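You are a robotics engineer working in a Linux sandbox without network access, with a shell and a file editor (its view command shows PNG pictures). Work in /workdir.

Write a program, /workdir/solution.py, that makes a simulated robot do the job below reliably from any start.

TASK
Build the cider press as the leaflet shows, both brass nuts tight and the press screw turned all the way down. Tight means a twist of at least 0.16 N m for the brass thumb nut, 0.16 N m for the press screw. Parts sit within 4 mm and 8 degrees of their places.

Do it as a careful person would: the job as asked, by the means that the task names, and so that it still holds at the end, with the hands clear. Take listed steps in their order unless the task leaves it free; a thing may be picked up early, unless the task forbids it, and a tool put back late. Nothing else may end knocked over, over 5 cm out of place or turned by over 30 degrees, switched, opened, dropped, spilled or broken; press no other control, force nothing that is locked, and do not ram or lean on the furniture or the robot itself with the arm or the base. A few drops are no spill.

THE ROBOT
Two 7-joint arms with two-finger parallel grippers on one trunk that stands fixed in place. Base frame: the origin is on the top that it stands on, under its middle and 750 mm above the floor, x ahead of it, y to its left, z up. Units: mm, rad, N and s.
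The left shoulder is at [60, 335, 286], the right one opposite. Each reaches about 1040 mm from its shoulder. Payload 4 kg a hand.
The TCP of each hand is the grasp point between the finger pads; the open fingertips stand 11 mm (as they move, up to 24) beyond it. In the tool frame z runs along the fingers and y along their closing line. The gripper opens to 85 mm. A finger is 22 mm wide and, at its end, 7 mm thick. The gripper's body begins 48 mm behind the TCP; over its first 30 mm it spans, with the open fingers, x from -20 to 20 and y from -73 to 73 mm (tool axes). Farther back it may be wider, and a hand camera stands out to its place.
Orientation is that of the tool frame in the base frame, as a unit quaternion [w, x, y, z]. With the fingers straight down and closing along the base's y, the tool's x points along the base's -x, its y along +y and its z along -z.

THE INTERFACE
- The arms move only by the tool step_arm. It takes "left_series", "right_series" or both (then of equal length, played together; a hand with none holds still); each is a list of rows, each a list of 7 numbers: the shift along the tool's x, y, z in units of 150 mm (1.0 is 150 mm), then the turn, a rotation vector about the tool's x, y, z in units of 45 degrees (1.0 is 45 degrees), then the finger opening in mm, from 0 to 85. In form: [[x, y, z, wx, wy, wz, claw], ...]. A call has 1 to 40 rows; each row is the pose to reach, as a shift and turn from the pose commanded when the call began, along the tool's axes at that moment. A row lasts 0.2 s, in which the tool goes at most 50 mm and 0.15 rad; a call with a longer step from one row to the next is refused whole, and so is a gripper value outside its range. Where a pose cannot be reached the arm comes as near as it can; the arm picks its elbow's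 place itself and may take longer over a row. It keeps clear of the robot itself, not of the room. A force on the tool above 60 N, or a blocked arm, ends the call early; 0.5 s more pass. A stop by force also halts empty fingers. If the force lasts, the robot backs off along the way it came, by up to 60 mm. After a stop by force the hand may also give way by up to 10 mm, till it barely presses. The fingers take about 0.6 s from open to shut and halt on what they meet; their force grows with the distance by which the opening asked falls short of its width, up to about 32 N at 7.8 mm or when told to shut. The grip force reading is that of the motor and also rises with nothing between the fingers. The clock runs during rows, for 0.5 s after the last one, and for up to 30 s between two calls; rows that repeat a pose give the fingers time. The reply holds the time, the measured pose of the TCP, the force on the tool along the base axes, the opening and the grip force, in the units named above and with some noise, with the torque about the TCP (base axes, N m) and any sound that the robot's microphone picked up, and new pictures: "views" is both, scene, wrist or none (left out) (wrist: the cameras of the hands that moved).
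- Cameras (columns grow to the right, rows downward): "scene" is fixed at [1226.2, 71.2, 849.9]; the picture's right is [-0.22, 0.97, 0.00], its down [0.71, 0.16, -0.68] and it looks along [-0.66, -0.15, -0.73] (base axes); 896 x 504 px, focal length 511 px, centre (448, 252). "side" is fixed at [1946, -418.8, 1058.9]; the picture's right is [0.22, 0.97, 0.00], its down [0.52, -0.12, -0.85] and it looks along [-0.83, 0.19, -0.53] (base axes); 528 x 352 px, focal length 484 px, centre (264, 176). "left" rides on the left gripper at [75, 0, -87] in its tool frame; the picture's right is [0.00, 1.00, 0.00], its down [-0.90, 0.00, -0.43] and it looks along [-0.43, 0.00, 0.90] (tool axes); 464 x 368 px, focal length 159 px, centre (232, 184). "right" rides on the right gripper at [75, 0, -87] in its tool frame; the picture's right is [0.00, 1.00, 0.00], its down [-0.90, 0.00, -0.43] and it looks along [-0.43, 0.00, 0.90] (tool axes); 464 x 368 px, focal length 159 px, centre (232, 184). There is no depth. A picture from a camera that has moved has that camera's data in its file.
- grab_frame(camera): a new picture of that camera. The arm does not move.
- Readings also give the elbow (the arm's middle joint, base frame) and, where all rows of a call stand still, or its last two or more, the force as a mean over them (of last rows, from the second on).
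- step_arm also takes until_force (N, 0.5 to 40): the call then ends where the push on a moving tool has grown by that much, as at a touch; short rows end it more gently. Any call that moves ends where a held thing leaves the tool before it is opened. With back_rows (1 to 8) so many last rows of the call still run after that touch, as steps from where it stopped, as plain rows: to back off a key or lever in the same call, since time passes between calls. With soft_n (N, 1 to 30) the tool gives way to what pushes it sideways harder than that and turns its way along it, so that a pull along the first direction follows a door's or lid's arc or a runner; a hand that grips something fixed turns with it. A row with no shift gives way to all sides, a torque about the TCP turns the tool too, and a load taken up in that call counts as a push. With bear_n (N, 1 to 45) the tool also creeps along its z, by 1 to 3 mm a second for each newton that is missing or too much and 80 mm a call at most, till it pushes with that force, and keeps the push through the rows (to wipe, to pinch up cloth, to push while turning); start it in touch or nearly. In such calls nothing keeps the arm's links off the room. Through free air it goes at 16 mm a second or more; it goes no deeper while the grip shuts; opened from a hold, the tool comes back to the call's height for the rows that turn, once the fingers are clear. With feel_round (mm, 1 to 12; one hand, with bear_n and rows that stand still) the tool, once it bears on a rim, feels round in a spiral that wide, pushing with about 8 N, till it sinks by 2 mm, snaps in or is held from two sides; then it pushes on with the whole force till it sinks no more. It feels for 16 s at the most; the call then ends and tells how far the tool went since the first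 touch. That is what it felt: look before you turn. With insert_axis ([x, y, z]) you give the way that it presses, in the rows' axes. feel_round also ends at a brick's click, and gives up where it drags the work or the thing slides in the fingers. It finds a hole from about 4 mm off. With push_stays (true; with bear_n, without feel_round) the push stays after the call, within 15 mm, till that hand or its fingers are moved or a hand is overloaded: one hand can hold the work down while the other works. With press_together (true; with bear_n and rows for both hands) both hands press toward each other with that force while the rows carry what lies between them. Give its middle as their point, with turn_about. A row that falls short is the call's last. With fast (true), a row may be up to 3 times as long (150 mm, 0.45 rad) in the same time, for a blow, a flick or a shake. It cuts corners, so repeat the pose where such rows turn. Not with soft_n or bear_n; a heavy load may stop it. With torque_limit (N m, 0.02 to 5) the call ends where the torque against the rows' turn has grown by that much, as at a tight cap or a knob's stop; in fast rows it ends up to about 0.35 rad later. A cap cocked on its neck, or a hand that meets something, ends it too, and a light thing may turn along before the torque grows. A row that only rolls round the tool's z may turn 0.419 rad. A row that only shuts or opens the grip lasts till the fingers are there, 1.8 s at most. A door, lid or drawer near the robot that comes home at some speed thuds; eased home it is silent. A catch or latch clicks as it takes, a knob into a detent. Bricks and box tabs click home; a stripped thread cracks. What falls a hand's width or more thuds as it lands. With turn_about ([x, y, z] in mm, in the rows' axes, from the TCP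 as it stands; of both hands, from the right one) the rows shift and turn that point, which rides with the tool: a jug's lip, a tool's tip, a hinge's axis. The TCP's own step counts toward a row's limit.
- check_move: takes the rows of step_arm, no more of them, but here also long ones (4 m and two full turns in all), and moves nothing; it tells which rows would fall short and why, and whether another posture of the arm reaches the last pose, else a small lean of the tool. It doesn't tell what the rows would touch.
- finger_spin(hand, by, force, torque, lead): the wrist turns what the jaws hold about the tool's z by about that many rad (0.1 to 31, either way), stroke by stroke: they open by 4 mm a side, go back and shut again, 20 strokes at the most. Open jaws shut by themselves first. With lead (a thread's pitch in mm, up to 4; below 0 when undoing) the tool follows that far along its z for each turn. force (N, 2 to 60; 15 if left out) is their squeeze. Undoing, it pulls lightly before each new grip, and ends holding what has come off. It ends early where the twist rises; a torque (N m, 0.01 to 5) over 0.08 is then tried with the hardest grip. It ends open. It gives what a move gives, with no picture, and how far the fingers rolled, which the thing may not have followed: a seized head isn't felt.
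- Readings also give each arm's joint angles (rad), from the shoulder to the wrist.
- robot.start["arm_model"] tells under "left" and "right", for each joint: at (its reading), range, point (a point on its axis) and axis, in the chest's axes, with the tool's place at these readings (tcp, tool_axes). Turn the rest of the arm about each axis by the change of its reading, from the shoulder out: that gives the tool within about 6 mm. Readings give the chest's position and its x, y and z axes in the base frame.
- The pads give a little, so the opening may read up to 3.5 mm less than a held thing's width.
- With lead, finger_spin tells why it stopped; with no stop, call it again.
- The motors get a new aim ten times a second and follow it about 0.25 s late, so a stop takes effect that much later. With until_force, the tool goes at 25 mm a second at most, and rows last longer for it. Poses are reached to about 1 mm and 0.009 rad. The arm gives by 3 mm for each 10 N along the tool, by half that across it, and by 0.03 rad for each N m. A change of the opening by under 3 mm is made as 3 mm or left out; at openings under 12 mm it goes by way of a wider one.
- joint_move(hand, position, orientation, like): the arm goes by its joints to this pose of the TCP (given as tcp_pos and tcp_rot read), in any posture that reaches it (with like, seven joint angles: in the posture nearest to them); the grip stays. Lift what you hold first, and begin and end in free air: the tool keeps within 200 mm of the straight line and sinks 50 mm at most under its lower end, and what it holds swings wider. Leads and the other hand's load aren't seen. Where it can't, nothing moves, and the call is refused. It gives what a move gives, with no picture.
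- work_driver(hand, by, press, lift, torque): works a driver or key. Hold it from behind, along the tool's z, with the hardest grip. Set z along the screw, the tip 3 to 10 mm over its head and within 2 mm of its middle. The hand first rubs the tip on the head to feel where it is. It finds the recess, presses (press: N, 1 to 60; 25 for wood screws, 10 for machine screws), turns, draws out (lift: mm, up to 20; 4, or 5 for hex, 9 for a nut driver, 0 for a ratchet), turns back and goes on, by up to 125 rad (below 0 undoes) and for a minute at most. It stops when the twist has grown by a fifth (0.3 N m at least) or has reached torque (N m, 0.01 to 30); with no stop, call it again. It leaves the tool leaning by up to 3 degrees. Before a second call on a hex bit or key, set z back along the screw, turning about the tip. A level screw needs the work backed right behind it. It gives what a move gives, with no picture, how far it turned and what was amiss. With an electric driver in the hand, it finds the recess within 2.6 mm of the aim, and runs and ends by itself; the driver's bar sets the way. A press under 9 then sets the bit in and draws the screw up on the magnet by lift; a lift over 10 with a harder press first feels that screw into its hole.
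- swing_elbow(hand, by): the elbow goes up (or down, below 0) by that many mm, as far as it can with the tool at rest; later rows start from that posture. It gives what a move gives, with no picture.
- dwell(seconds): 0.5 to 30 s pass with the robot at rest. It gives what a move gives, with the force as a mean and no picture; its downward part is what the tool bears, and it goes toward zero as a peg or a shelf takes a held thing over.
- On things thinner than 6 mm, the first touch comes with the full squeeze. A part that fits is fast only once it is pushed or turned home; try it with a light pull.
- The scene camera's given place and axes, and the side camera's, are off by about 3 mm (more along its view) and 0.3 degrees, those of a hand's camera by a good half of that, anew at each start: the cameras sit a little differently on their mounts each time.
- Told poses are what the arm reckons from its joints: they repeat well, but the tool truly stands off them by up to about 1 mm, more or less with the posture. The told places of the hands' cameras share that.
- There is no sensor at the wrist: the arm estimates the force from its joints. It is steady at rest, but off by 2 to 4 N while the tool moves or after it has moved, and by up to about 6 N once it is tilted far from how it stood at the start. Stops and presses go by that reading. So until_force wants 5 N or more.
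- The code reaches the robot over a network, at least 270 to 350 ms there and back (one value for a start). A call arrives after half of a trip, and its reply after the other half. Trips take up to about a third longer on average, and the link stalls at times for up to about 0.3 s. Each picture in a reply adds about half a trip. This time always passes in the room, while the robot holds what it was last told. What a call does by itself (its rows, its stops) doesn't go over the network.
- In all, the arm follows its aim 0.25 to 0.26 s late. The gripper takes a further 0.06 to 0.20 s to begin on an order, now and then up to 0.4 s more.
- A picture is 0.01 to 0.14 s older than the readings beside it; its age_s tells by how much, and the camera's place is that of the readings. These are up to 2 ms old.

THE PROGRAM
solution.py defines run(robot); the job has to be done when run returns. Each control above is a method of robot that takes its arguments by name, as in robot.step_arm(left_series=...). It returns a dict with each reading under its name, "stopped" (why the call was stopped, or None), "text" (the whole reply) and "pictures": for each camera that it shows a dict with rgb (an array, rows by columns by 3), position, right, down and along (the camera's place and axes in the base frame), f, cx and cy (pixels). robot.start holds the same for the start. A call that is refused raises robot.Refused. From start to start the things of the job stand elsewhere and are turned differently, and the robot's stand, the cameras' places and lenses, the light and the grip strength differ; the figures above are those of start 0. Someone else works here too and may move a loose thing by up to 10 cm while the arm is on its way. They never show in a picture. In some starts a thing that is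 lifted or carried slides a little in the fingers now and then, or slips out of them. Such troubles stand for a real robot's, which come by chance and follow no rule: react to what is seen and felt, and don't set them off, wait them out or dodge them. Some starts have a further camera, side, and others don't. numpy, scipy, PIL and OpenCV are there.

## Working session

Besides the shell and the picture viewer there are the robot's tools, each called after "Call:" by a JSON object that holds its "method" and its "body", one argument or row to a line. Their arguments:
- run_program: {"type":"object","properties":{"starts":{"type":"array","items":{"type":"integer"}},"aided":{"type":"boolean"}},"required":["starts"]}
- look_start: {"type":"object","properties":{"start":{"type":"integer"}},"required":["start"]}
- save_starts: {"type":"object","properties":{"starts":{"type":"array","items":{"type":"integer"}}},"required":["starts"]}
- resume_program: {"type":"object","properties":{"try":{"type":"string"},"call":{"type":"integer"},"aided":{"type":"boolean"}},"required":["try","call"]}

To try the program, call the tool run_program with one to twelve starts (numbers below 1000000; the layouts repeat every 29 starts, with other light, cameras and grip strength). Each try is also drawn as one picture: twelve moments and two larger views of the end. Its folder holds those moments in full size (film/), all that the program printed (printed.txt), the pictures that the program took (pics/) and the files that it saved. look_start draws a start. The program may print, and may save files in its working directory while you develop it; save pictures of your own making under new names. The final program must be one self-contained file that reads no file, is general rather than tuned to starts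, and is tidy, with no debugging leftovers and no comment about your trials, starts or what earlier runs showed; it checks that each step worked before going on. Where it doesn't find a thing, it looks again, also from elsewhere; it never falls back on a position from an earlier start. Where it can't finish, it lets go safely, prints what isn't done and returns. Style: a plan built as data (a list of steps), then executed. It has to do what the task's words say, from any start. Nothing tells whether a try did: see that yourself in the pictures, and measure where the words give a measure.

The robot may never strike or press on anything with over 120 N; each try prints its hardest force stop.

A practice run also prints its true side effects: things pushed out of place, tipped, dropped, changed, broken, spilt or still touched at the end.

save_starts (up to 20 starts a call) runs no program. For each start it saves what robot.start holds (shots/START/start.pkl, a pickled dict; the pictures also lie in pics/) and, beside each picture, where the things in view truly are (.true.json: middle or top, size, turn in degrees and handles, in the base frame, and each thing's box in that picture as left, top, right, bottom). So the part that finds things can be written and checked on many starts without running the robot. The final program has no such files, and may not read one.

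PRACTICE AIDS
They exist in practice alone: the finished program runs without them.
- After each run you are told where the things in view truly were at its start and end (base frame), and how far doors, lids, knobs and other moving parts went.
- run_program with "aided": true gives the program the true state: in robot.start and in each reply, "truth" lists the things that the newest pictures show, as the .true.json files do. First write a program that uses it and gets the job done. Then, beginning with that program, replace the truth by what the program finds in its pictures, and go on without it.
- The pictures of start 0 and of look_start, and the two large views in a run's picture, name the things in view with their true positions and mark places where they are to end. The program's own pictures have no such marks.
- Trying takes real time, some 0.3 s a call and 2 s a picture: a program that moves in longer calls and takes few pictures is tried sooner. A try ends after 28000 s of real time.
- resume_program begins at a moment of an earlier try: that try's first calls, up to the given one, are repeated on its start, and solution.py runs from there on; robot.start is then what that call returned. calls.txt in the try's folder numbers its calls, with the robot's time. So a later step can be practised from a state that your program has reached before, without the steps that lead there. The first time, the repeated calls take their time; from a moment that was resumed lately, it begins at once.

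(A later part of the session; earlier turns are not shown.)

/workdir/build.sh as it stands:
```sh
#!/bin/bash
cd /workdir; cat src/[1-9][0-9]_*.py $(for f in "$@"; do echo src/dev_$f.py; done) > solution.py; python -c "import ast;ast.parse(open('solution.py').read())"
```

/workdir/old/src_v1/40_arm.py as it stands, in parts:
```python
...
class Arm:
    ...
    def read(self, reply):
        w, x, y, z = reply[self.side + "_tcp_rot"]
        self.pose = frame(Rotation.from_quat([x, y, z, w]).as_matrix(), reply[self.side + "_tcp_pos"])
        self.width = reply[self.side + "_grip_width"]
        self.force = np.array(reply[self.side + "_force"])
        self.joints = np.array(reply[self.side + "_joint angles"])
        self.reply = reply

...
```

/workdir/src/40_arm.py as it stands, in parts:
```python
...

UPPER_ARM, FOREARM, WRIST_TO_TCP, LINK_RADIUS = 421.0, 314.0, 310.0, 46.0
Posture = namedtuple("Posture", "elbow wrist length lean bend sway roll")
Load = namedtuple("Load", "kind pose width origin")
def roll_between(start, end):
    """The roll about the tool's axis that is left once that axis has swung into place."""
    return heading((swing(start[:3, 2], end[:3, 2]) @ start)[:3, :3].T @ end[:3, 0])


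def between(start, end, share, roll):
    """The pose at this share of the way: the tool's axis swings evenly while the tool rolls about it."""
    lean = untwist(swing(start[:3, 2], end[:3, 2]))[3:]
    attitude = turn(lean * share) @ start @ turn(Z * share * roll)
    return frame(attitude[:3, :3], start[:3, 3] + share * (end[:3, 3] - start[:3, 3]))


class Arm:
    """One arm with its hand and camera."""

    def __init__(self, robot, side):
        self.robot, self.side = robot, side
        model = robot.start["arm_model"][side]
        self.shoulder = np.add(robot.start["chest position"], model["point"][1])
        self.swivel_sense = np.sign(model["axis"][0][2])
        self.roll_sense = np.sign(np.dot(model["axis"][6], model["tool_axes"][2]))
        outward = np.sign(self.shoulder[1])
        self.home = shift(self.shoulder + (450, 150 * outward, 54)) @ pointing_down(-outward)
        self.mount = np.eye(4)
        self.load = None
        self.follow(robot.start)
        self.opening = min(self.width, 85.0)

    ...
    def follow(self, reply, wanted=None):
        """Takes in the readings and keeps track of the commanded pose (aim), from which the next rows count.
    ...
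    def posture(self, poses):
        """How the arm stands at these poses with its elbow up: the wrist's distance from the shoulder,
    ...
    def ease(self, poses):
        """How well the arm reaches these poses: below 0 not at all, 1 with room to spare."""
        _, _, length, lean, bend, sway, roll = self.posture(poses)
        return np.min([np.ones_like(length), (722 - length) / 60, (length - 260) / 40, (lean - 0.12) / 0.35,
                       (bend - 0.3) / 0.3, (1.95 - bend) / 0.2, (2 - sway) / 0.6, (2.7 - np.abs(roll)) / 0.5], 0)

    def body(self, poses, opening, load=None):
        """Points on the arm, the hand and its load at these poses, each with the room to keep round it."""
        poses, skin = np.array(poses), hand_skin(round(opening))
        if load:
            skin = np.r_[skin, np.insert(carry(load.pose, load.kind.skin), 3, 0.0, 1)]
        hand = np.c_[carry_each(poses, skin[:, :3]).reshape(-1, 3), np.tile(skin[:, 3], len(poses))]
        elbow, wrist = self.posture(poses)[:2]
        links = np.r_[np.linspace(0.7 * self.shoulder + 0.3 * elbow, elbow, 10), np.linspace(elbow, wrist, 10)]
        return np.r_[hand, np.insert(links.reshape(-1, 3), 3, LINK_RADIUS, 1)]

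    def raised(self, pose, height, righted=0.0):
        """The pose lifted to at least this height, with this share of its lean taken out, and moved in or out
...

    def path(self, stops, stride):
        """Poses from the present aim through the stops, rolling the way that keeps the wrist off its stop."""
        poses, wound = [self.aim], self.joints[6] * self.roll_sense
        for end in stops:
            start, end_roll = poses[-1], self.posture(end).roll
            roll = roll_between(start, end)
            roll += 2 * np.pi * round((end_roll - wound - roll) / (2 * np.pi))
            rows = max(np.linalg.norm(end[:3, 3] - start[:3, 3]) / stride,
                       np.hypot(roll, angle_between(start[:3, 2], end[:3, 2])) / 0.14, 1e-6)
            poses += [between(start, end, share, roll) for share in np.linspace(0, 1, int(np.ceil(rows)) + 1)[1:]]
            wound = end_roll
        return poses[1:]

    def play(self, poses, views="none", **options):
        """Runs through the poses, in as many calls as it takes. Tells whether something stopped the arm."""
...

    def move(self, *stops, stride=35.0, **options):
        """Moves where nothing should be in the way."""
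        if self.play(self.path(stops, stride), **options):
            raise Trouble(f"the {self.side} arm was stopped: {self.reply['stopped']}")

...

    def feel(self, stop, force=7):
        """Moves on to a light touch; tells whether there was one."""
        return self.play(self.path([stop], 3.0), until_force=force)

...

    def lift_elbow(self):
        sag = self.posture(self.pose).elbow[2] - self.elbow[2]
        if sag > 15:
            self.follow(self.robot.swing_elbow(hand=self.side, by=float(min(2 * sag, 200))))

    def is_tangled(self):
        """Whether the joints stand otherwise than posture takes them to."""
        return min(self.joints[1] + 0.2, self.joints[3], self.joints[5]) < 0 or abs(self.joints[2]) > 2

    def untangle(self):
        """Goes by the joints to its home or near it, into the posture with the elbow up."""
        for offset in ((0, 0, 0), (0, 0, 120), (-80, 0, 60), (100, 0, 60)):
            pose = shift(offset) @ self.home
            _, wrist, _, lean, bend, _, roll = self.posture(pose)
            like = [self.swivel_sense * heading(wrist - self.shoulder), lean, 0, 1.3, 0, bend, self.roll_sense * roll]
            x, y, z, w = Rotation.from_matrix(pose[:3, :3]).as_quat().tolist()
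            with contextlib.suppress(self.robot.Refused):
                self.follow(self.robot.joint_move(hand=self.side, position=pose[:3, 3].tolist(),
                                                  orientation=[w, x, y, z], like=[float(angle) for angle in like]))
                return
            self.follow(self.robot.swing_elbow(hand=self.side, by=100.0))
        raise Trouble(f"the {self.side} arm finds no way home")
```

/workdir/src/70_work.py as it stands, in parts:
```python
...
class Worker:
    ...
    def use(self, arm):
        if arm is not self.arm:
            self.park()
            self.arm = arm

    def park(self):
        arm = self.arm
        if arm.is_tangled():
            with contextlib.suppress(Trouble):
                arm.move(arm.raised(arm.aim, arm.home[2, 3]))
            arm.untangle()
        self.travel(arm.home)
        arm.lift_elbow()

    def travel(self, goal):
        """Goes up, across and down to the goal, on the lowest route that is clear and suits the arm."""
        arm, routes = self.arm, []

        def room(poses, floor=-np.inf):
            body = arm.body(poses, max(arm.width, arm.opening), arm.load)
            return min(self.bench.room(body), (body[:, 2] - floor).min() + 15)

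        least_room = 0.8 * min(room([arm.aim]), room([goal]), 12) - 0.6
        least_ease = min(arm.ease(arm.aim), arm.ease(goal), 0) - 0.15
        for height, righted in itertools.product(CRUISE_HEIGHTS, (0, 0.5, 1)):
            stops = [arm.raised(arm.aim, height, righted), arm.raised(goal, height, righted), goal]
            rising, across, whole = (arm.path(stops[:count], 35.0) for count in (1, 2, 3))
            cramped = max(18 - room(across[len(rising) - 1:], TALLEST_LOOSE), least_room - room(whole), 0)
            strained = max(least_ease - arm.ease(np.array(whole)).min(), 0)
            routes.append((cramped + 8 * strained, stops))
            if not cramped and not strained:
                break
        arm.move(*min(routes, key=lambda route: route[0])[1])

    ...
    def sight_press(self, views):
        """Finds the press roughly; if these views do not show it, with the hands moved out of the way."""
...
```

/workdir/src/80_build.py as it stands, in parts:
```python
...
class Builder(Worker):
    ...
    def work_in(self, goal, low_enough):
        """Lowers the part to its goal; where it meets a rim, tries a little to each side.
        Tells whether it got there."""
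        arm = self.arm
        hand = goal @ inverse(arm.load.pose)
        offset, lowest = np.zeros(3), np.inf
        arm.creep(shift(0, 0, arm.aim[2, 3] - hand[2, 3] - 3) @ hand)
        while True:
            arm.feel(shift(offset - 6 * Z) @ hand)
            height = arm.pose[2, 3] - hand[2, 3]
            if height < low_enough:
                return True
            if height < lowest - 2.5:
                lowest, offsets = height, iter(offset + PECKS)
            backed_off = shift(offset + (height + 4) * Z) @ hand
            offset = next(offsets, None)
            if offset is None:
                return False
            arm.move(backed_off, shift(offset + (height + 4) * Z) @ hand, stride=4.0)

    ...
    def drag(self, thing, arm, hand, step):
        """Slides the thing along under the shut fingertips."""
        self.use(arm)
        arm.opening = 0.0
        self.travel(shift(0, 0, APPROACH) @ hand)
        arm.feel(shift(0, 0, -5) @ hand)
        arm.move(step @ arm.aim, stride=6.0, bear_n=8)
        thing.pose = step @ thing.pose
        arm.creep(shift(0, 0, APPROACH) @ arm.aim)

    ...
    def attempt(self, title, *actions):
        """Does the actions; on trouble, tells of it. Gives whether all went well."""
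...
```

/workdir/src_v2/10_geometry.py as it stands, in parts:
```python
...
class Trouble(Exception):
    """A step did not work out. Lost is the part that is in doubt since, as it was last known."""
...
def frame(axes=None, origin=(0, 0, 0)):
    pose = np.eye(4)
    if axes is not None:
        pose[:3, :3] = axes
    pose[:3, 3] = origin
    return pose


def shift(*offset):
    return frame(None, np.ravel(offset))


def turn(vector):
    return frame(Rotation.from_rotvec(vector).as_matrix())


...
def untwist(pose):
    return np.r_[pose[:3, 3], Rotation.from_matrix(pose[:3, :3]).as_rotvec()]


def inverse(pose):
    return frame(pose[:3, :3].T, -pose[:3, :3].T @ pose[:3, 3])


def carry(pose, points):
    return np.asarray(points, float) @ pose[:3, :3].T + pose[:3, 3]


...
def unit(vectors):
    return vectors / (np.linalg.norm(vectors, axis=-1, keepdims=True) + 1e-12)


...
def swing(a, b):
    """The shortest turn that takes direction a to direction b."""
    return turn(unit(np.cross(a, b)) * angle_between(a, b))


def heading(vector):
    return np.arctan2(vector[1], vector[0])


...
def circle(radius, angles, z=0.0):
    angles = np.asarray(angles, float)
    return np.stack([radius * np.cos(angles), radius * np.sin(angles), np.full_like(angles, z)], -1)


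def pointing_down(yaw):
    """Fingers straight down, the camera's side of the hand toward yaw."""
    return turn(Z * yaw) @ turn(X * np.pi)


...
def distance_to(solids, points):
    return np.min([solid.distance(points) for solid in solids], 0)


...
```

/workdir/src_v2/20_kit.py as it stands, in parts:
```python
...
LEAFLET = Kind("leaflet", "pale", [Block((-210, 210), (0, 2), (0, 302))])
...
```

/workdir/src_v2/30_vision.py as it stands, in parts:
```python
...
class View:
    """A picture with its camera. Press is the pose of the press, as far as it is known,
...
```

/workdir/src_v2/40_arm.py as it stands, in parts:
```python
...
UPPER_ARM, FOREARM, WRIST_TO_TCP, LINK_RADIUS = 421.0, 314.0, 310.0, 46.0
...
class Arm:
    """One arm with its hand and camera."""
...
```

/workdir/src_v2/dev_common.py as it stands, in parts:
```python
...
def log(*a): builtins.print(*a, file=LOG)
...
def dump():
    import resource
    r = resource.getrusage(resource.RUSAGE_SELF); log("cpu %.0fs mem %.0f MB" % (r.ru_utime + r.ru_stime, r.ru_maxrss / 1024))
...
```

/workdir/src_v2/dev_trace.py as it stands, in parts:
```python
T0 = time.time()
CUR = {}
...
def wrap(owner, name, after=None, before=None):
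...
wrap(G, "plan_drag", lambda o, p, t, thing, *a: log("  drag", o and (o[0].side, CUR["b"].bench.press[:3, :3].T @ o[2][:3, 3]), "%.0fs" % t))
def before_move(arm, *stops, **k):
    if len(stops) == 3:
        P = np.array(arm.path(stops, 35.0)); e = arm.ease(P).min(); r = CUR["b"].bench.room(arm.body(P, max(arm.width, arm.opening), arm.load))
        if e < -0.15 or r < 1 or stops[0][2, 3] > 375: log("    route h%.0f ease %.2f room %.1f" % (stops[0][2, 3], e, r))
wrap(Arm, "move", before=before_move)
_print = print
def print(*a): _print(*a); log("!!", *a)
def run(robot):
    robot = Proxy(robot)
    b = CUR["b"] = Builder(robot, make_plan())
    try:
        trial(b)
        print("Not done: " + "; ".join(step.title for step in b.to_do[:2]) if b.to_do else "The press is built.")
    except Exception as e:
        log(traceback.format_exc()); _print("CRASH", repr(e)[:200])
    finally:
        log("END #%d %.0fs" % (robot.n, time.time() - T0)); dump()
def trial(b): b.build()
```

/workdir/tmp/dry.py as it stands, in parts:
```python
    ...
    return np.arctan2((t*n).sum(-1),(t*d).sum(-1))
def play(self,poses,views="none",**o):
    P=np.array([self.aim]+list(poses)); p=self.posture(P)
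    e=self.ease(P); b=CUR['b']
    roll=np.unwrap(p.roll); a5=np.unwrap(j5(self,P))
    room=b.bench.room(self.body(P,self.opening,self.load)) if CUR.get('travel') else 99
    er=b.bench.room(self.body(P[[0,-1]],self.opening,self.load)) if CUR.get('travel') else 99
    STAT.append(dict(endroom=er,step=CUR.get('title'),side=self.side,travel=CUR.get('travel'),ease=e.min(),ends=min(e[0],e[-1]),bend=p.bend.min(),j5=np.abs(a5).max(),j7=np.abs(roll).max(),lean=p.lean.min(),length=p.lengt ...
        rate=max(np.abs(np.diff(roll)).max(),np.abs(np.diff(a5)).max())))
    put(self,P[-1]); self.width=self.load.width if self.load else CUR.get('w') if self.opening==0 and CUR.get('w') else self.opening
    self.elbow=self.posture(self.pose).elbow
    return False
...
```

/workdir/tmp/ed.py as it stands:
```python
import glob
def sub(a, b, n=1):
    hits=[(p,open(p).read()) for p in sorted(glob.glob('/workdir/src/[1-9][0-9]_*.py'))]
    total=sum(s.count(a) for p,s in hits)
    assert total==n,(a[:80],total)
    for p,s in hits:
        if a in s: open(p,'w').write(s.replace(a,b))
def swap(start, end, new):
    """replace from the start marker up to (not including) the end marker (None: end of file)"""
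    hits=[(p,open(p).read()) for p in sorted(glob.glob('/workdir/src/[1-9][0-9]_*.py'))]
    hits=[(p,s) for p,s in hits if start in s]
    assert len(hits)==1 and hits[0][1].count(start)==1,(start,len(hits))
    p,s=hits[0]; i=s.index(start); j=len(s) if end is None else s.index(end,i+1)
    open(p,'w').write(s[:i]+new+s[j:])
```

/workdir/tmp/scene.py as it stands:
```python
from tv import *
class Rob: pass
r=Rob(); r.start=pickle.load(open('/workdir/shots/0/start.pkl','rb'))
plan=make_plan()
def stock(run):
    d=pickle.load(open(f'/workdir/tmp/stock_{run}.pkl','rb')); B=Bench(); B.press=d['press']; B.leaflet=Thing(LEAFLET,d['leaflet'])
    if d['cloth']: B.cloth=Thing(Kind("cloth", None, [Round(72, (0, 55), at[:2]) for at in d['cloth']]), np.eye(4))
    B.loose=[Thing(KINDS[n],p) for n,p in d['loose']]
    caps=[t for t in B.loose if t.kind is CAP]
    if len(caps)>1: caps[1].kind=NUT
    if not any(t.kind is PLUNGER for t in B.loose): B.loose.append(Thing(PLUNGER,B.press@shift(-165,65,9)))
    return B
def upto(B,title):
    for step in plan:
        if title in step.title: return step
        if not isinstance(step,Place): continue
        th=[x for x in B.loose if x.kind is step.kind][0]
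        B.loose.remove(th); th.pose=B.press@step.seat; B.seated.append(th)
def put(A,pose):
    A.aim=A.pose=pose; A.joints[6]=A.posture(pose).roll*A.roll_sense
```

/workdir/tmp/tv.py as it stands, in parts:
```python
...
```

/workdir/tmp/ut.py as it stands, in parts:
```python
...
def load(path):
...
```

```bash
cd /workdir; sed -n 238,290p runs/023_start64/log.txt | cut -c1-260; cat runs/023_start64/printed.txt; grep -l "leant" runs/*/log.txt runs/*/calls.txt; sed -n 415,424p runs/023_start64/calls.txt | cut -c1-300
```

```text
  plan none 0.0s 24
  plan left w28 tip [-7.24 -1.94 11.54] lean 47/47 ease 1.00/1.00 -> nut(210.0,-60.0,19.0 t0 a0 y180.0) 0.1s
  take_hold nut sup 0.60 d [0.65 0.63 0.7 ] [-0. -0.  0.] 1
  width 28.1
   #416 step_arm t=1372.7 the left upper arm leant on something, up to 21 N
    off [ 0.29  0.63 -1.74] [-2.1  -1.56 -2.11] [ 1.1   1.36  1.16  1.01 -0.33  1.16 -1.5 ]
   #417 step_arm t=1373.8 the left upper arm leant on something, up to 19 N
  see_load nut sup 0.49 d [0.19 0.14 0.02] [-0.    0.16 -0.  ] 1
  see_load nut sup 0.49 d [0.19 0.14 0.02] [-0.    0.16 -0.  ] 1
   #418 step_arm t=1375.0 the left upper arm leant on something, up to 21 N
   #419 step_arm t=1379.3 the left upper arm leant on something, up to 70 N | hardest press of base, trunk or arm so far: 70 N
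    off [ 2.57  2.46 -5.59] [-8.84 -5.98 -5.82] [ 1.1   1.43  1.15  1.01 -0.37  1.12 -1.53]
  feel free [208.32 -63.32   8.64] left 5.7 F [1.0, 0.2, 3.0]
   #420 step_arm t=1381.0 the left upper arm leant on something, up to 69 N | hardest press of base, trunk or arm so far: 70 N
    off [ 1.33  2.01 -4.58] [-7.76 -9.5  -0.77] [ 1.09  1.43  1.15  1.01 -0.37  1.11 -1.52]
   #421 step_arm t=1383.7 the left upper arm leant on something, up to 67 N | hardest press of base, trunk or arm so far: 70 N
    off [ 1.79 -0.45  2.57] [ 2.76 -2.58 -3.8 ] [ 1.13  1.4   1.16  0.98 -0.35  1.2  -1.54]
   #422 step_arm t=1386.6 the left upper arm leant on something, up to 38 N | hardest press of base, trunk or arm so far: 70 N
    off [ 0.45 -1.04  3.37] [ 8.66  5.   -1.76] [ 0.69  1.12  0.78  1.   -0.72  1.27 -1.08]
   #423 step_arm t=1387.7 hardest press of base, trunk or arm so far: 70 N
    off [ 0.36 -0.82  2.27] [6.85 3.96 0.34] [ 0.7   1.12  0.78  1.   -0.72  1.27 -1.08]
   #424 step_arm t=1394.2 hardest press of base, trunk or arm so far: 70 N
   #425 step_arm t=1395.3 hardest press of base, trunk or arm so far: 70 N
  locate examine 2 nut(206.5,-64.1,19.0 t0 a113 y68.1) 0.58 0.9s
  plan left w28 tip [0.  0.  3.5] lean 0/0 ease 1.00/1.00 -> nut(86.0,0.0,182.5 t0 a0 y-105.0) 0.1s
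   #426 step_arm t=1400.0 hardest press of base, trunk or arm so far: 70 N
   #427 step_arm t=1401.0 hardest press of base, trunk or arm so far: 70 N
  take_hold nut sup 0.72 d [-0.19  0.45 -0.  ] [ 0.  0. -0.] 1
   #428 step_arm t=1403.8 hardest press of base, trunk or arm so far: 70 N
    off [0.02 0.44 1.85] [-0.65  1.89  0.82] [ 0.36  1.08  0.07  0.95 -0.06  1.11  2.17]
   #429 step_arm t=1405.4 hardest press of base, trunk or arm so far: 70 N
  width 29.9
   #430 step_arm t=1408.0 hardest press of base, trunk or arm so far: 70 N
   #431 step_arm t=1415.7 hardest press of base, trunk or arm so far: 70 N
   #432 step_arm t=1417.7 hardest press of base, trunk or arm so far: 70 N
   #433 step_arm t=1418.8 hardest press of base, trunk or arm so far: 70 N
  see_load nut sup 0.50 d [1.34 0.01 0.  ] [ 0.   -0.01  0.  ] 1
  see_load nut sup 0.50 d [1.34 0.01 0.  ] [ 0.   -0.01  0.  ] 1
  see_guide beam sup 0.50 d [ 0.04 -1.19 -0.  ] [-0.   -0.    0.12] 1
   #434 step_arm t=1420.0 hardest press of base, trunk or arm so far: 70 N
   #435 step_arm t=1422.5 hardest press of base, trunk or arm so far: 70 N
  feel touch [ 86.65  -0.78 174.4 ] left 7.9 F [-1.3, 0.4, 0.7]
   #436 step_arm t=1423.8 hardest press of base, trunk or arm so far: 70 N
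   #437 step_arm t=1426.4 hardest press of base, trunk or arm so far: 70 N
   #438 step_arm t=1427.4 hardest press of base, trunk or arm so far: 70 N
  see_seated nut sup 0.53 d [-1.03 -1.    0.  ] [-0.01  0.    0.  ] 1
== tighten nut 2  #438 2188s
  plan left w28 tip [ 0.  -0.   3.5] lean 0/0 ease 1.00/1.00 -> nut(86.0,0.0,182.5 t0 a0 y-105.0) 0.1s
   #439 step_arm t=1432.0 hardest press of base, trunk or arm so far: 70 N
   #440 step_arm t=1433.1 hardest press of base, trunk or arm so far: 70 N
  take_hold nut sup 0.64 d [ 0.89  0.53 -0.01] [0. 0. 0.] 1
   #441 step_arm t=1435.9 hardest press of base, trunk or arm so far: 70 N
   #442 step_arm t=1437.9 hardest press of base, trunk or arm so far: 70 N
put nut 1 on its post: the nut slipped out of the fingers
put nut 1 on its post: the nut slipped out of the fingers
The press is built.
runs/021_start0/log.txt
runs/023_start64/log.txt
415 1367.7 s step_arm
416 1372.7 s step_arm
417 1373.8 s step_arm
418 1375.0 s step_arm
419 1379.3 s step_arm
420 1381.0 s step_arm
421 1383.7 s step_arm
422 1386.6 s step_arm
423 1387.7 s step_arm
424 1394.2 s step_arm
```

View /workdir/runs/023_start64/film.png

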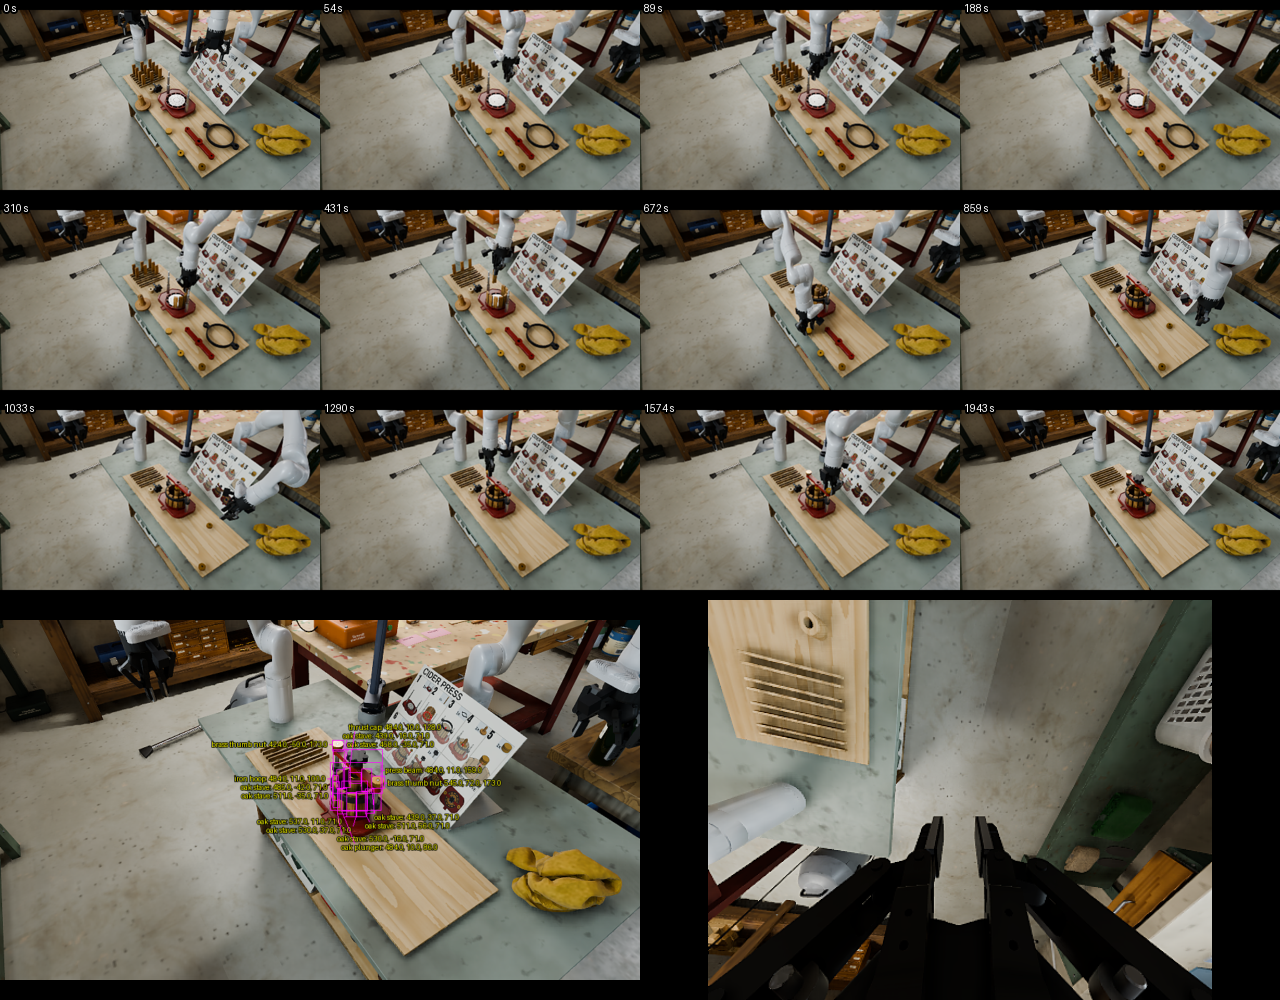

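```bash
cd /workdir/tmp; grep -B4 -A3 leant ../runs/021_start0/log.txt | cut -c1-220 | head -30; cat > fk.py <<'E'
from scene import *
def fk(side,q):
    m=r.start['arm_model'][side]; T=shift(r.start['chest position'])@frame(np.array(r.start['chest axes']).T); pts=[];ax=[]
    for a,p,w,qi in zip(m['at'],m['point'],m['axis'],q):
        pts.append(carry(T,p)); ax.append(T[:3,:3]@w)
        T=T@shift(p)@turn(unit(np.array(w))*(qi-a))@shift(-np.array(p))
    return T@frame(np.array(m['tool_axes']).T,m['tcp']),np.array(pts),np.array(ax)
if __name__=='__main__':
    B=stock('017_start35'); A=Arm(r,'left')
    for q in ([1.1,1.36,1.16,1.01,-0.33,1.16,-1.5],[1.1,1.43,1.15,1.01,-0.37,1.12,-1.53],[0.69,1.12,0.78,1.,-0.72,1.27,-1.08]):
        T,p,_=fk('left',q); line=np.linspace(p[1],p[3],60)
        d=distance_to(LEAFLET.solids,carry(inverse(B.leaflet.pose),line)); print(T[:3,3],p[3],A.posture(T).elbow,d.min(),line[d.argmin()],np.hypot(*line[:,:2].T).min(),A.posture(T)[2:])
    for run in RUNS:
        B=stock(run); print(run,carry(B.leaflet.pose,[(-210,0,302),(210,0,302)]).round().tolist())
E
python fk.py
```

```text
  locate examine 2 screw(-182.2,-22.3,34.8 t89 a82 y169.8) 0.51 col 0.39 1.6s
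  plan left w54 tip [ 3.51 -2.02 50.17] lean 49/40 ease 1.00/1.00 -> screw(0.0,0.0,199.0 t0 a0 y45.0) 2.2s
  take_hold screw sup 0.49 d [ 1.03 -0.06 -1.17] [-0.89  0.01 -0.78] 1
  width 54.7
   #352 step_arm t=1350.5 the left upper arm leant on something, up to 83 N | hardest press of base, trunk or arm so far: 83 N | stopped in row 9 (left hand): the arm was blocked (upper arm on something outside); the com
!! put the screw into the beam: the left arm was stopped: stopped in row 9 (left hand): the arm was blocked (upper arm on something outside); the commanded pose is now the measured one
   #353 step_arm t=1353.0 the left upper arm leant on something, up to 25 N | hardest press of base, trunk or arm so far: 83 N
   #354 step_arm t=1354.0 hardest press of base, trunk or arm so far: 83 N
!! put the screw into the beam: it found no way there; nothing moved
   #355 step_arm t=1356.9 hardest press of base, trunk or arm so far: 83 N
[670.39 102.2   80.32] [255.32 -33.55 368.12] [351.69  84.2  456.43] 48.149011476136614 [132.46 202.22 315.1 ] 210.92022865400358 (array(653.38), np.float64(1.1535014291300534), np.float64(1.3182319245116954), np.float64(0.8306805670224128), np.float64(-2.099331795290084))
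[668.32 101.49  34.97] [257.42 -37.8  339.07] [359.43  76.83 429.97] 37.56513060882951 [136.48 194.43 305.66] 210.8785998623601 (array(653.35), np.float64(1.2212800403021662), np.float64(1.2717767006347798), np.float64(0.839891899275991), np.float64(-2.1500773383524843))
[654.09  84.31  56.33] [358.09  93.34 465.09] [394.25 193.57 499.03] 85.37868880118172 [158.14 256.65 343.54] 298.8141083284766 (array(652.56), np.float64(1.0396835192100873), np.float64(1.1431020271464025), np.float64(0.0033172377973089452), np.float64(-1.461173665988117))
016_start10 [[68.0, 135.0, 265.0], [415.0, 371.0, 266.0]]
017_start29 [[24.0, 137.0, 267.0], [387.0, 348.0, 267.0]]
017_start33 [[68.0, 94.0, 267.0], [346.0, 409.0, 267.0]]
017_start35 [[79.0, 151.0, 268.0], [420.0, 395.0, 268.0]]
017_start38 [[19.0, 123.0, 268.0], [344.0, 389.0, 268.0]]
017_start41 [[24.0, 143.0, 264.0], [354.0, 402.0, 263.0]]
017_start42 [[74.0, 66.0, 267.0], [341.0, 390.0, 266.0]]
017_start46 [[74.0, 105.0, 268.0], [369.0, 403.0, 267.0]]
017_start48 [[55.0, 126.0, 266.0], [396.0, 370.0, 266.0]]
017_start52 [[63.0, 153.0, 266.0], [406.0, 396.0, 266.0]]
017_start55 [[71.0, 52.0, 268.0], [353.0, 364.0, 268.0]]
```

View /workdir/start0/pics/000_side.png

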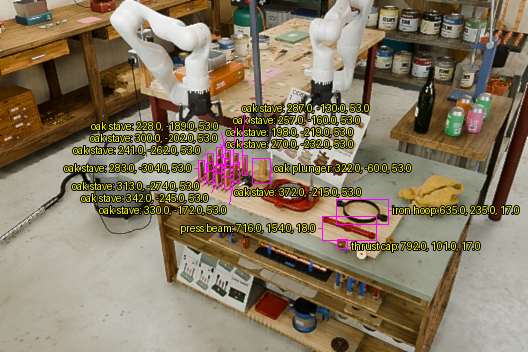

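```bash
cd /workdir/tmp; python - <<'E'
from ed import *
sub("UPPER_ARM, FOREARM, WRIST_TO_TCP, LINK_RADIUS = 421.0, 314.0, 310.0, 46.0","UPPER_ARM, FOREARM, WRIST_TO_TCP, ROOM_ROUND_LINKS = 421.0, 314.0, 310.0, 64.0")
sub('''np.r_[np.linspace(0.7 * self.shoulder + 0.3 * elbow, elbow, 10), np.linspace(elbow, wrist, 10)]
        return np.r_[hand, np.insert(links.reshape(-1, 3), 3, LINK_RADIUS, 1)]''','''np.r_[np.linspace(0.8 * self.shoulder + 0.2 * elbow, elbow, 12), np.linspace(elbow, wrist, 10)]
        return np.r_[hand, np.insert(links.reshape(-1, 3), 3, ROOM_ROUND_LINKS, 1)]''')
sub('''        model = robot.start["arm_model"][side]
        self.shoulder = np.add(robot.start["chest position"], model["point"][1])
''','''        self.model = model = {name: np.array(value) for name, value in robot.start["arm_model"][side].items()}
        self.chest = frame(np.transpose(robot.start["chest axes"]), robot.start["chest position"])
        self.shoulder = carry(self.chest, model["point"][1])
''')
swap('    def move(self, *stops','    def feel(','''    def run_through(self, poses, **options):
        """Plays the poses where nothing should be in the way."""
        if self.play(poses, **options):
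            raise Trouble(f"the {self.side} arm was stopped: {self.reply['stopped']}")

    def cruise(self, *stops):
        """Moves through free air in short legs, bringing the elbow up after each."""
        poses = self.path(stops, CRUISE_STRIDE)
        for first in range(0, len(poses), 10):
            self.run_through(poses[first:first + 10])
            self.lift_elbow()

    def creep(self, *stops):
        """Moves slowly between things, and gives up on meeting one."""
        self.run_through(self.path(stops, 8.0), until_force=16)

''')
swap('    def lift_elbow(self):',None,'''    def lift_elbow(self):
        sag = self.posture(self.pose).elbow[2] - self.elbow[2]
        if sag > 15:
            self.follow(self.robot.swing_elbow(hand=self.side, by=float(min(sag, 200))), self.aim)

    def is_tangled(self):
        """Whether the joints stand otherwise than posture takes them to."""
        return min(self.joints[1] + 0.2, self.joints[3], self.joints[5]) < 0 or np.abs(self.joints[[2, 4]]).max() > 2.3

    def pose_at(self, joints):
        model, pose = self.model, self.chest
        for point, axis, angle in zip(model["point"], model["axis"], joints - model["at"]):
            pose = pose @ shift(point) @ turn(axis * angle) @ shift(-point)
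        return pose @ frame(model["tool_axes"].T, model["tcp"])

    def go_by_joints(self, joints):
        pose = self.pose_at(joints)
        x, y, z, w = Rotation.from_matrix(pose[:3, :3]).as_quat().tolist()
        self.follow(self.robot.joint_move(hand=self.side, position=pose[:3, 3].tolist(), orientation=[w, x, y, z],
                                          like=joints.tolist()))

    def untangle(self):
        """Goes by the joints to over its home, elbow up: in one move, or else in small ones that stay high."""
        _, wrist, _, lean, bend, _, roll = self.posture(self.home)
        goal = np.array([self.swivel_sense * heading(wrist - self.shoulder), lean, 0, 1.15, 0, bend,
                         self.roll_sense * roll])
        for count in (1, 12):
            way = np.linspace(self.joints, goal, count + 1)[1:]
            if all(self.pose_at(joints)[2, 3] > min(self.pose[2, 3], 280) - 20 for joints in way):
                with contextlib.suppress(self.robot.Refused):
                    for joints in way:
                        self.go_by_joints(joints)
                    return
        raise Trouble(f"the {self.side} arm finds no way home")
''')
sub('Posture = namedtuple(','CRUISE_STRIDE = 35.0\nPosture = namedtuple(')
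sub("arm.move(arm.raised(arm.aim, arm.home[2, 3]))","arm.run_through(arm.path([arm.raised(arm.aim, arm.home[2, 3])], CRUISE_STRIDE))")
sub("        self.travel(arm.home)\n        arm.lift_elbow()\n","        self.travel(arm.home)\n")
sub("arm.path(stops[:count], 35.0)","arm.path(stops[:count], CRUISE_STRIDE)")
sub("arm.move(*min(routes,","arm.cruise(*min(routes,")
sub("arm.move(backed_off, shift(offset + (height + 4) * Z) @ hand, stride=4.0)","arm.run_through(arm.path([backed_off, shift(offset + (height + 4) * Z) @ hand], 4.0))")
sub("arm.move(step @ arm.aim, stride=6.0, bear_n=8)","arm.run_through(arm.path([step @ arm.aim], 6.0), bear_n=8)")
E
grep -n "\.move(\|lift_elbow" ../src/[1-9]*.py; python - <<'E'
from scene import *
import pickle
for n in range(29):
    r.start=pickle.load(open(f'/workdir/shots/{n}/start.pkl','rb')); out=[]
    for side in ('left','right'):
        A=Arm(r,side); _, wrist, _, lean, bend, _, roll = A.posture(A.home)
        goal = np.array([A.swivel_sense * heading(wrist - A.shoulder), lean, 0, 1.15, 0, bend,A.roll_sense * roll])
        if n==0: print(goal,A.pose_at(goal),A.home, untwist(inverse(A.pose_at(A.joints))@A.pose))
        out.append('%s %s e%.2f z%.0f'%('T' if A.is_tangled() else ' ',A.joints.round(1),A.ease(A.pose),A.pose[2,3]))
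        if A.is_tangled(): out.append(str([int(A.pose_at(q)[2,3]) for q in np.linspace(A.joints,goal,9)]))
    print(n,*out)
E
```

```text
../src/40_arm.py:153:            self.lift_elbow()
../src/40_arm.py:167:    def lift_elbow(self):
[-0.32  0.39  0.    1.15  0.    1.49  1.32] [[  0.54  -0.84   0.1  542.55]
 [ -0.84  -0.54   0.03 489.68]
 [  0.03  -0.1   -0.99 375.44]
 [  0.     0.     0.     1.  ]] [[  0.54  -0.84  -0.   509.97]
 [ -0.84  -0.54  -0.   485.42]
 [  0.     0.    -1.   339.8 ]
 [  0.     0.     0.     1.  ]] [-0.05  0.1   0.3  -0.    0.   -0.  ]
[-0.32  0.39  0.    1.15  0.    1.49  1.32] [[   0.54    0.84    0.1   542.93]
 [   0.84   -0.54   -0.03 -489.41]
 [   0.03    0.1    -0.99  375.33]
 [   0.      0.      0.      1.  ]] [[   0.54    0.84    0.    506.13]
 [   0.84   -0.54   -0.   -483.68]
 [   0.      0.     -1.    339.8 ]
 [   0.      0.      0.      1.  ]] [-0.03 -0.53 -0.01 -0.   -0.    0.  ]
0   [ 0.   0.4 -0.7  1.5  0.2  1.4  2.4] e0.13 z314   [-0.8  0.6 -1.5  1.6  0.6  1.5  2.5] e-0.73 z323
1   [-0.5  0.5 -1.1  1.4  0.4  1.5  2.6] e-0.49 z321   [ 0.6  0.5  0.9  1.6 -0.4  1.2 -2.7] e-0.88 z244
2   [ 0.   0.4 -0.7  1.5  0.2  1.4  2.5] e0.09 z314   [-0.8  0.7 -1.5  1.6  0.7  1.5  2.3] e-0.68 z284
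3   [-0.1  0.3 -0.7  1.4  0.2  1.5  2.5] e0.05 z348   [-0.8  0.9 -1.6  1.6  0.9  1.6  2.3] e-0.88 z244
4   [ 0.2  0.4 -0.5  1.5  0.2  1.3  2.4] e0.22 z270   [ 0.7  0.5  1.2  1.6 -0.5  1.3 -2.6] e-0.78 z260
5   [ 0.4  0.6 -0.3  1.   0.2  1.6  2.5] e0.20 z311   [-0.8  0.7 -1.5  1.6  0.7  1.5  2.4] e-0.70 z299
6   [ 0.3  0.2 -0.4  1.5  0.1  1.5  2.4] e0.05 z364   [-0.8  0.6 -1.5  1.6  0.6  1.5  2.4] e-0.73 z306
7   [ 0.4  0.4 -0.3  1.2  0.1  1.6  2.5] e0.29 z361   [-0.5  0.3 -1.2  1.5  0.3  1.5  2.5] e-0.18 z356
8   [ 0.2  0.6 -0.5  1.2  0.3  1.4  2.5] e0.07 z268   [-0.9  0.6 -1.5  1.6  0.6  1.5  2.5] e-0.78 z318
9   [-0.1  0.2 -0.7  1.5  0.2  1.4  2.6] e-0.09 z346   [ 0.5  0.4  0.8  1.6 -0.3  1.2 -2.8] e-0.88 z244
10   [ 0.6  0.4 -0.   1.1  0.   1.6  2.5] e0.35 z369 T [ 2.2 -0.5  1.3  1.7  0.5  1.6  2.3] e-0.42 z355 [354, 407, 447, 471, 477, 467, 443, 410, 375]
11   [-0.1  0.3 -0.7  1.6  0.2  1.3  2.5] e0.01 z292   [ 0.6  0.4  1.   1.5 -0.4  1.4 -2.8] e-0.88 z293
12   [-0.7  0.4 -1.4  1.6  0.4  1.5  2.4] e-0.24 z345   [-0.4  0.4 -0.6  1.6  0.3  1.2  2.9] e-0.88 z244
13   [ 0.5  0.2 -0.3  1.5  0.1  1.4  2.4] e0.22 z334 T [ 2.1 -0.5  1.3  1.8  0.5  1.5  2.3] e-0.50 z319 [319, 374, 418, 447, 458, 453, 434, 406, 375]
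14   [ 0.5  0.2 -0.3  1.5  0.1  1.5  2.4] e0.28 z354   [ 0.6  0.6  1.2  1.5 -0.5  1.4 -2.6] e-0.78 z270
15   [-0.2  0.3 -0.8  1.7  0.2  1.3  2.6] e-0.11 z288   [ 0.7  0.5  1.2  1.5 -0.5  1.4 -2.6] e-0.87 z288
16   [ 0.2  0.6 -0.5  1.1  0.3  1.5  2.5] e0.09 z286   [-0.8  0.6 -1.5  1.6  0.6  1.5  2.4] e-0.70 z304
17   [ 0.1  0.4 -0.6  1.5  0.2  1.3  2.4] e0.13 z276 T [ 2.  -0.6  1.4  1.7  0.6  1.6  2.6] e-0.74 z334 [334, 395, 443, 473, 483, 474, 449, 413, 375]
18   [ 0.4  0.2 -0.3  1.5  0.1  1.4  2.4] e0.21 z346   [ 1.   0.5  1.6  1.8 -0.5  1.3 -2.5] e-0.79 z264
19   [ 0.2  0.6 -0.6  1.   0.3  1.6  2.4] e0.10 z320   [-0.6  0.6 -1.3  1.6  0.6  1.4  2.5] e-0.58 z283
20   [ 0.4  0.4 -0.3  1.3  0.1  1.5  2.5] e0.26 z344 T [ 2.1 -0.5  1.3  1.7  0.5  1.6  2.3] e-0.45 z354 [353, 405, 444, 468, 475, 465, 441, 409, 375]
21   [ 0.5  0.2 -0.3  1.5  0.1  1.4  2.4] e0.24 z349   [-0.8  0.8 -1.5  1.6  0.8  1.5  2.4] e-0.88 z244
22   [-0.   0.4 -0.7  1.6  0.2  1.3  2.5] e0.04 z276   [-0.4  0.3 -1.   1.5  0.3  1.4  2.5] e-0.12 z337
23   [ 0.3  0.4 -0.3  1.3  0.1  1.5  2.5] e0.26 z337 T [ 2.  -0.5  1.2  1.7  0.5  1.6  2.3] e-0.57 z360 [359, 406, 442, 463, 469, 460, 438, 408, 375]
24   [-0.2  0.3 -0.7  1.6  0.2  1.3  2.6] e-0.09 z312   [ 0.8  0.6  1.3  1.6 -0.6  1.3 -2.5] e-0.87 z245
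25   [-0.2  0.3 -0.8  1.6  0.2  1.4  2.5] e-0.08 z324   [ 0.8  0.6  1.3  1.6 -0.6  1.3 -2.6] e-0.88 z244
26   [ 0.   0.4 -0.7  1.5  0.2  1.4  2.4] e0.10 z310   [-0.8  0.7 -1.6  1.7  0.7  1.5  2.3] e-0.73 z282
27   [ 0.6  0.2 -0.2  1.4  0.   1.5  2.4] e0.28 z360   [-0.8  0.5 -1.4  1.5  0.5  1.6  2.6] e-0.70 z344
28   [ 0.4  0.2 -0.3  1.5  0.1  1.4  2.4] e0.27 z330   [-0.6  0.5 -1.3  1.4  0.5  1.6  2.5] e-0.56 z339
```

```bash
cd /workdir/tmp; python - <<'E'
from ed import *
swap('def between(start, end, share, roll):','class Arm:','''def poses_between(start, end, stride, full_turns=0):
    """Poses in even steps up to the end: the tool's axis swings over while the tool rolls about it."""
    lean, way = untwist(swing(start[:3, 2], end[:3, 2]))[3:], end[:3, 3] - start[:3, 3]
    roll = roll_between(start, end) + 2 * np.pi * full_turns
    rows = max(np.linalg.norm(way) / stride, np.linalg.norm([roll, *lean]) / 0.14, 1e-6)
    return [frame((turn(share * lean) @ start @ turn(share * roll * Z))[:3, :3], start[:3, 3] + share * way)
            for share in np.linspace(0, 1, int(np.ceil(rows)) + 1)[1:]]


''')
swap('    def path(self, stops, stride):','    def play(','''    def path(self, stops, stride):
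        """Poses from the present aim through the stops, by the shortest way."""
        return [pose for start, end in zip([self.aim, *stops], stops) for pose in poses_between(start, end, stride)]

    def route(self, stops):
        """Poses from the present aim through the stops, rolling the way that keeps the wrist off its stop."""
        poses, wound = [self.aim], self.joints[6] * self.roll_sense
        for end in stops:
            shortest, end_roll = wound + roll_between(poses[-1], end), self.posture(end).roll
            wound = end_roll if abs(end_roll) < 2.8 else shortest
            poses += poses_between(poses[-1], end, CRUISE_STRIDE, round((wound - shortest) / (2 * np.pi)))
        return poses[1:]

''')
sub('''    def cruise(self, *stops):
        """Moves through free air in short legs, bringing the elbow up after each."""
        poses = self.path(stops, CRUISE_STRIDE)
''','''    def cruise(self, poses):
        """Moves through free air in short legs, bringing the elbow up after each."""
''')
sub("arm.path(stops[:count], CRUISE_STRIDE)","arm.route(stops[:count])")
sub("routes.append((cramped + 8 * strained, stops))","routes.append((cramped + 8 * strained, whole))")
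sub("arm.cruise(*min(routes,","arm.cruise(min(routes,")
s=open('/workdir/src/dev_trace.py').read()
i=s.index('def before_move'); j=s.index('_print = print')
s=s[:i]+'''def before_cruise(arm, poses):
    P = np.array(poses); e = arm.ease(P); r = CUR["b"].bench.room(arm.body(P, max(arm.width, arm.opening), arm.load))
    if e.min() < min(e[0], 0) - 0.15 or r < 0.3: log("    route h%.0f ease %.2f room %.1f" % (P[:, 2, 3].max(), e.min(), r))
wrap(Arm, "cruise", before=before_cruise)
SAG = []
def before_lift(arm):
    p = arm.posture(arm.pose); sag = p.elbow[2] - arm.elbow[2]; B = CUR["b"].bench; gap = 999
    if B.leaflet: gap = distance_to(LEAFLET.solids, carry(inverse(B.leaflet.pose), np.r_[np.linspace(arm.shoulder, arm.elbow, 30), np.linspace(arm.elbow, p.wrist, 20)])).min()
    SAG.append((sag, gap, abs(arm.joints[4]), abs(arm.joints[5]), abs(arm.joints[6])))
    if sag > 70 or gap < 62: log("    sag %.0f gap %.0f" % (sag, gap), arm.joints)
wrap(Arm, "lift_elbow", before=before_lift)
'''+s[j:]
s=s.replace('''log("END #%d %.0fs" % (robot.n, time.time() - T0)); dump()''','''S = np.array(SAG or [[0] * 5]); log("END #%d %.0fs" % (robot.n, time.time() - T0), "legs %d lifts %d" % (len(S), (S[:, 0] > 15).sum()), "max", S.max(0), "min", S.min(0)); dump()''')
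open('/workdir/src/dev_trace.py','w').write(s)
E
cat > ../src/dev_kin.py <<'E'
def trial(b):
    r = b.robot
    hands = {arm.side: (arm.pose, arm.width) for arm in b.arms}
    b.sight_press([View(p, hand=hands.get(n)) for n, p in r.start["pictures"].items()])
    def after_lift(o, p, t, arm): log("   lift", "%.0f -> %.0f" % (SAG[-1][0], arm.posture(arm.pose).elbow[2] - arm.elbow[2]), arm.joints, untwist(inverse(arm.aim) @ arm.pose)[:3]) if SAG[-1][0] > 15 else None
    wrap(Arm, "lift_elbow", after_lift)
    for arm in b.arms:
        b.arm, arm.opening = arm, 24.0
        n = r.n; b.park(); log("parked", arm.side, r.n - n, arm.joints)
    rng = np.random.default_rng(int(abs(r.start["left_tcp_pos"][0] * 10)))
    for arm in b.arms:
        b.use(arm)
        for k in range(7):
            while True:
                pose = b.bench.press @ shift(rng.uniform(-300, 400), rng.uniform(-160, 30), rng.uniform(170, 230)) @ turn(circle(rng.uniform(0.3, 1), rng.uniform(0, 7))) @ pointing_down(rng.uniform(0, 7))
                if arm.ease(pose) > 0.2 and b.bench.room(arm.body([pose], 24)) > 15: break
            p = arm.posture(pose); log("go", arm.side, pose[:3, 3], np.array(p[2:]))
            b.travel(pose); log("  at", arm.joints)
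        b.park()
        s = arm.roll_sense
        tangles = [[-0.17, 0.63, -0.97, 1.65, 3.0, -0.79, 3.0], [0.3, 0.4, 0.6, 1.0, 1.82, -1.6, -3.0], [0, .5, 0, 1.2, -2.9, -1.2, 0]]
        for q in tangles:
            q = np.array(q) * ([1, 1, 1, 1, 1, 1, 1]); n = r.n
            way = np.linspace(arm.joints, q, 13)[1:]
            log("tangle", q, [int(arm.pose_at(x)[2, 3]) for x in way])
            if min(arm.pose_at(x)[2, 3] for x in way) < 300: log("  low"); continue
            try:
                for x in way: arm.go_by_joints(x)
            except r.Refused as e: log("  refused", e)
            log("  got", arm.joints, r.n - n, arm.is_tangled()); n = r.n
            b.attempt("park", b.park); log("  back", arm.joints, r.n - n)
    b.to_do = []
E
cd ..; ./build.sh common trace kin
```

```text
(no output)
```

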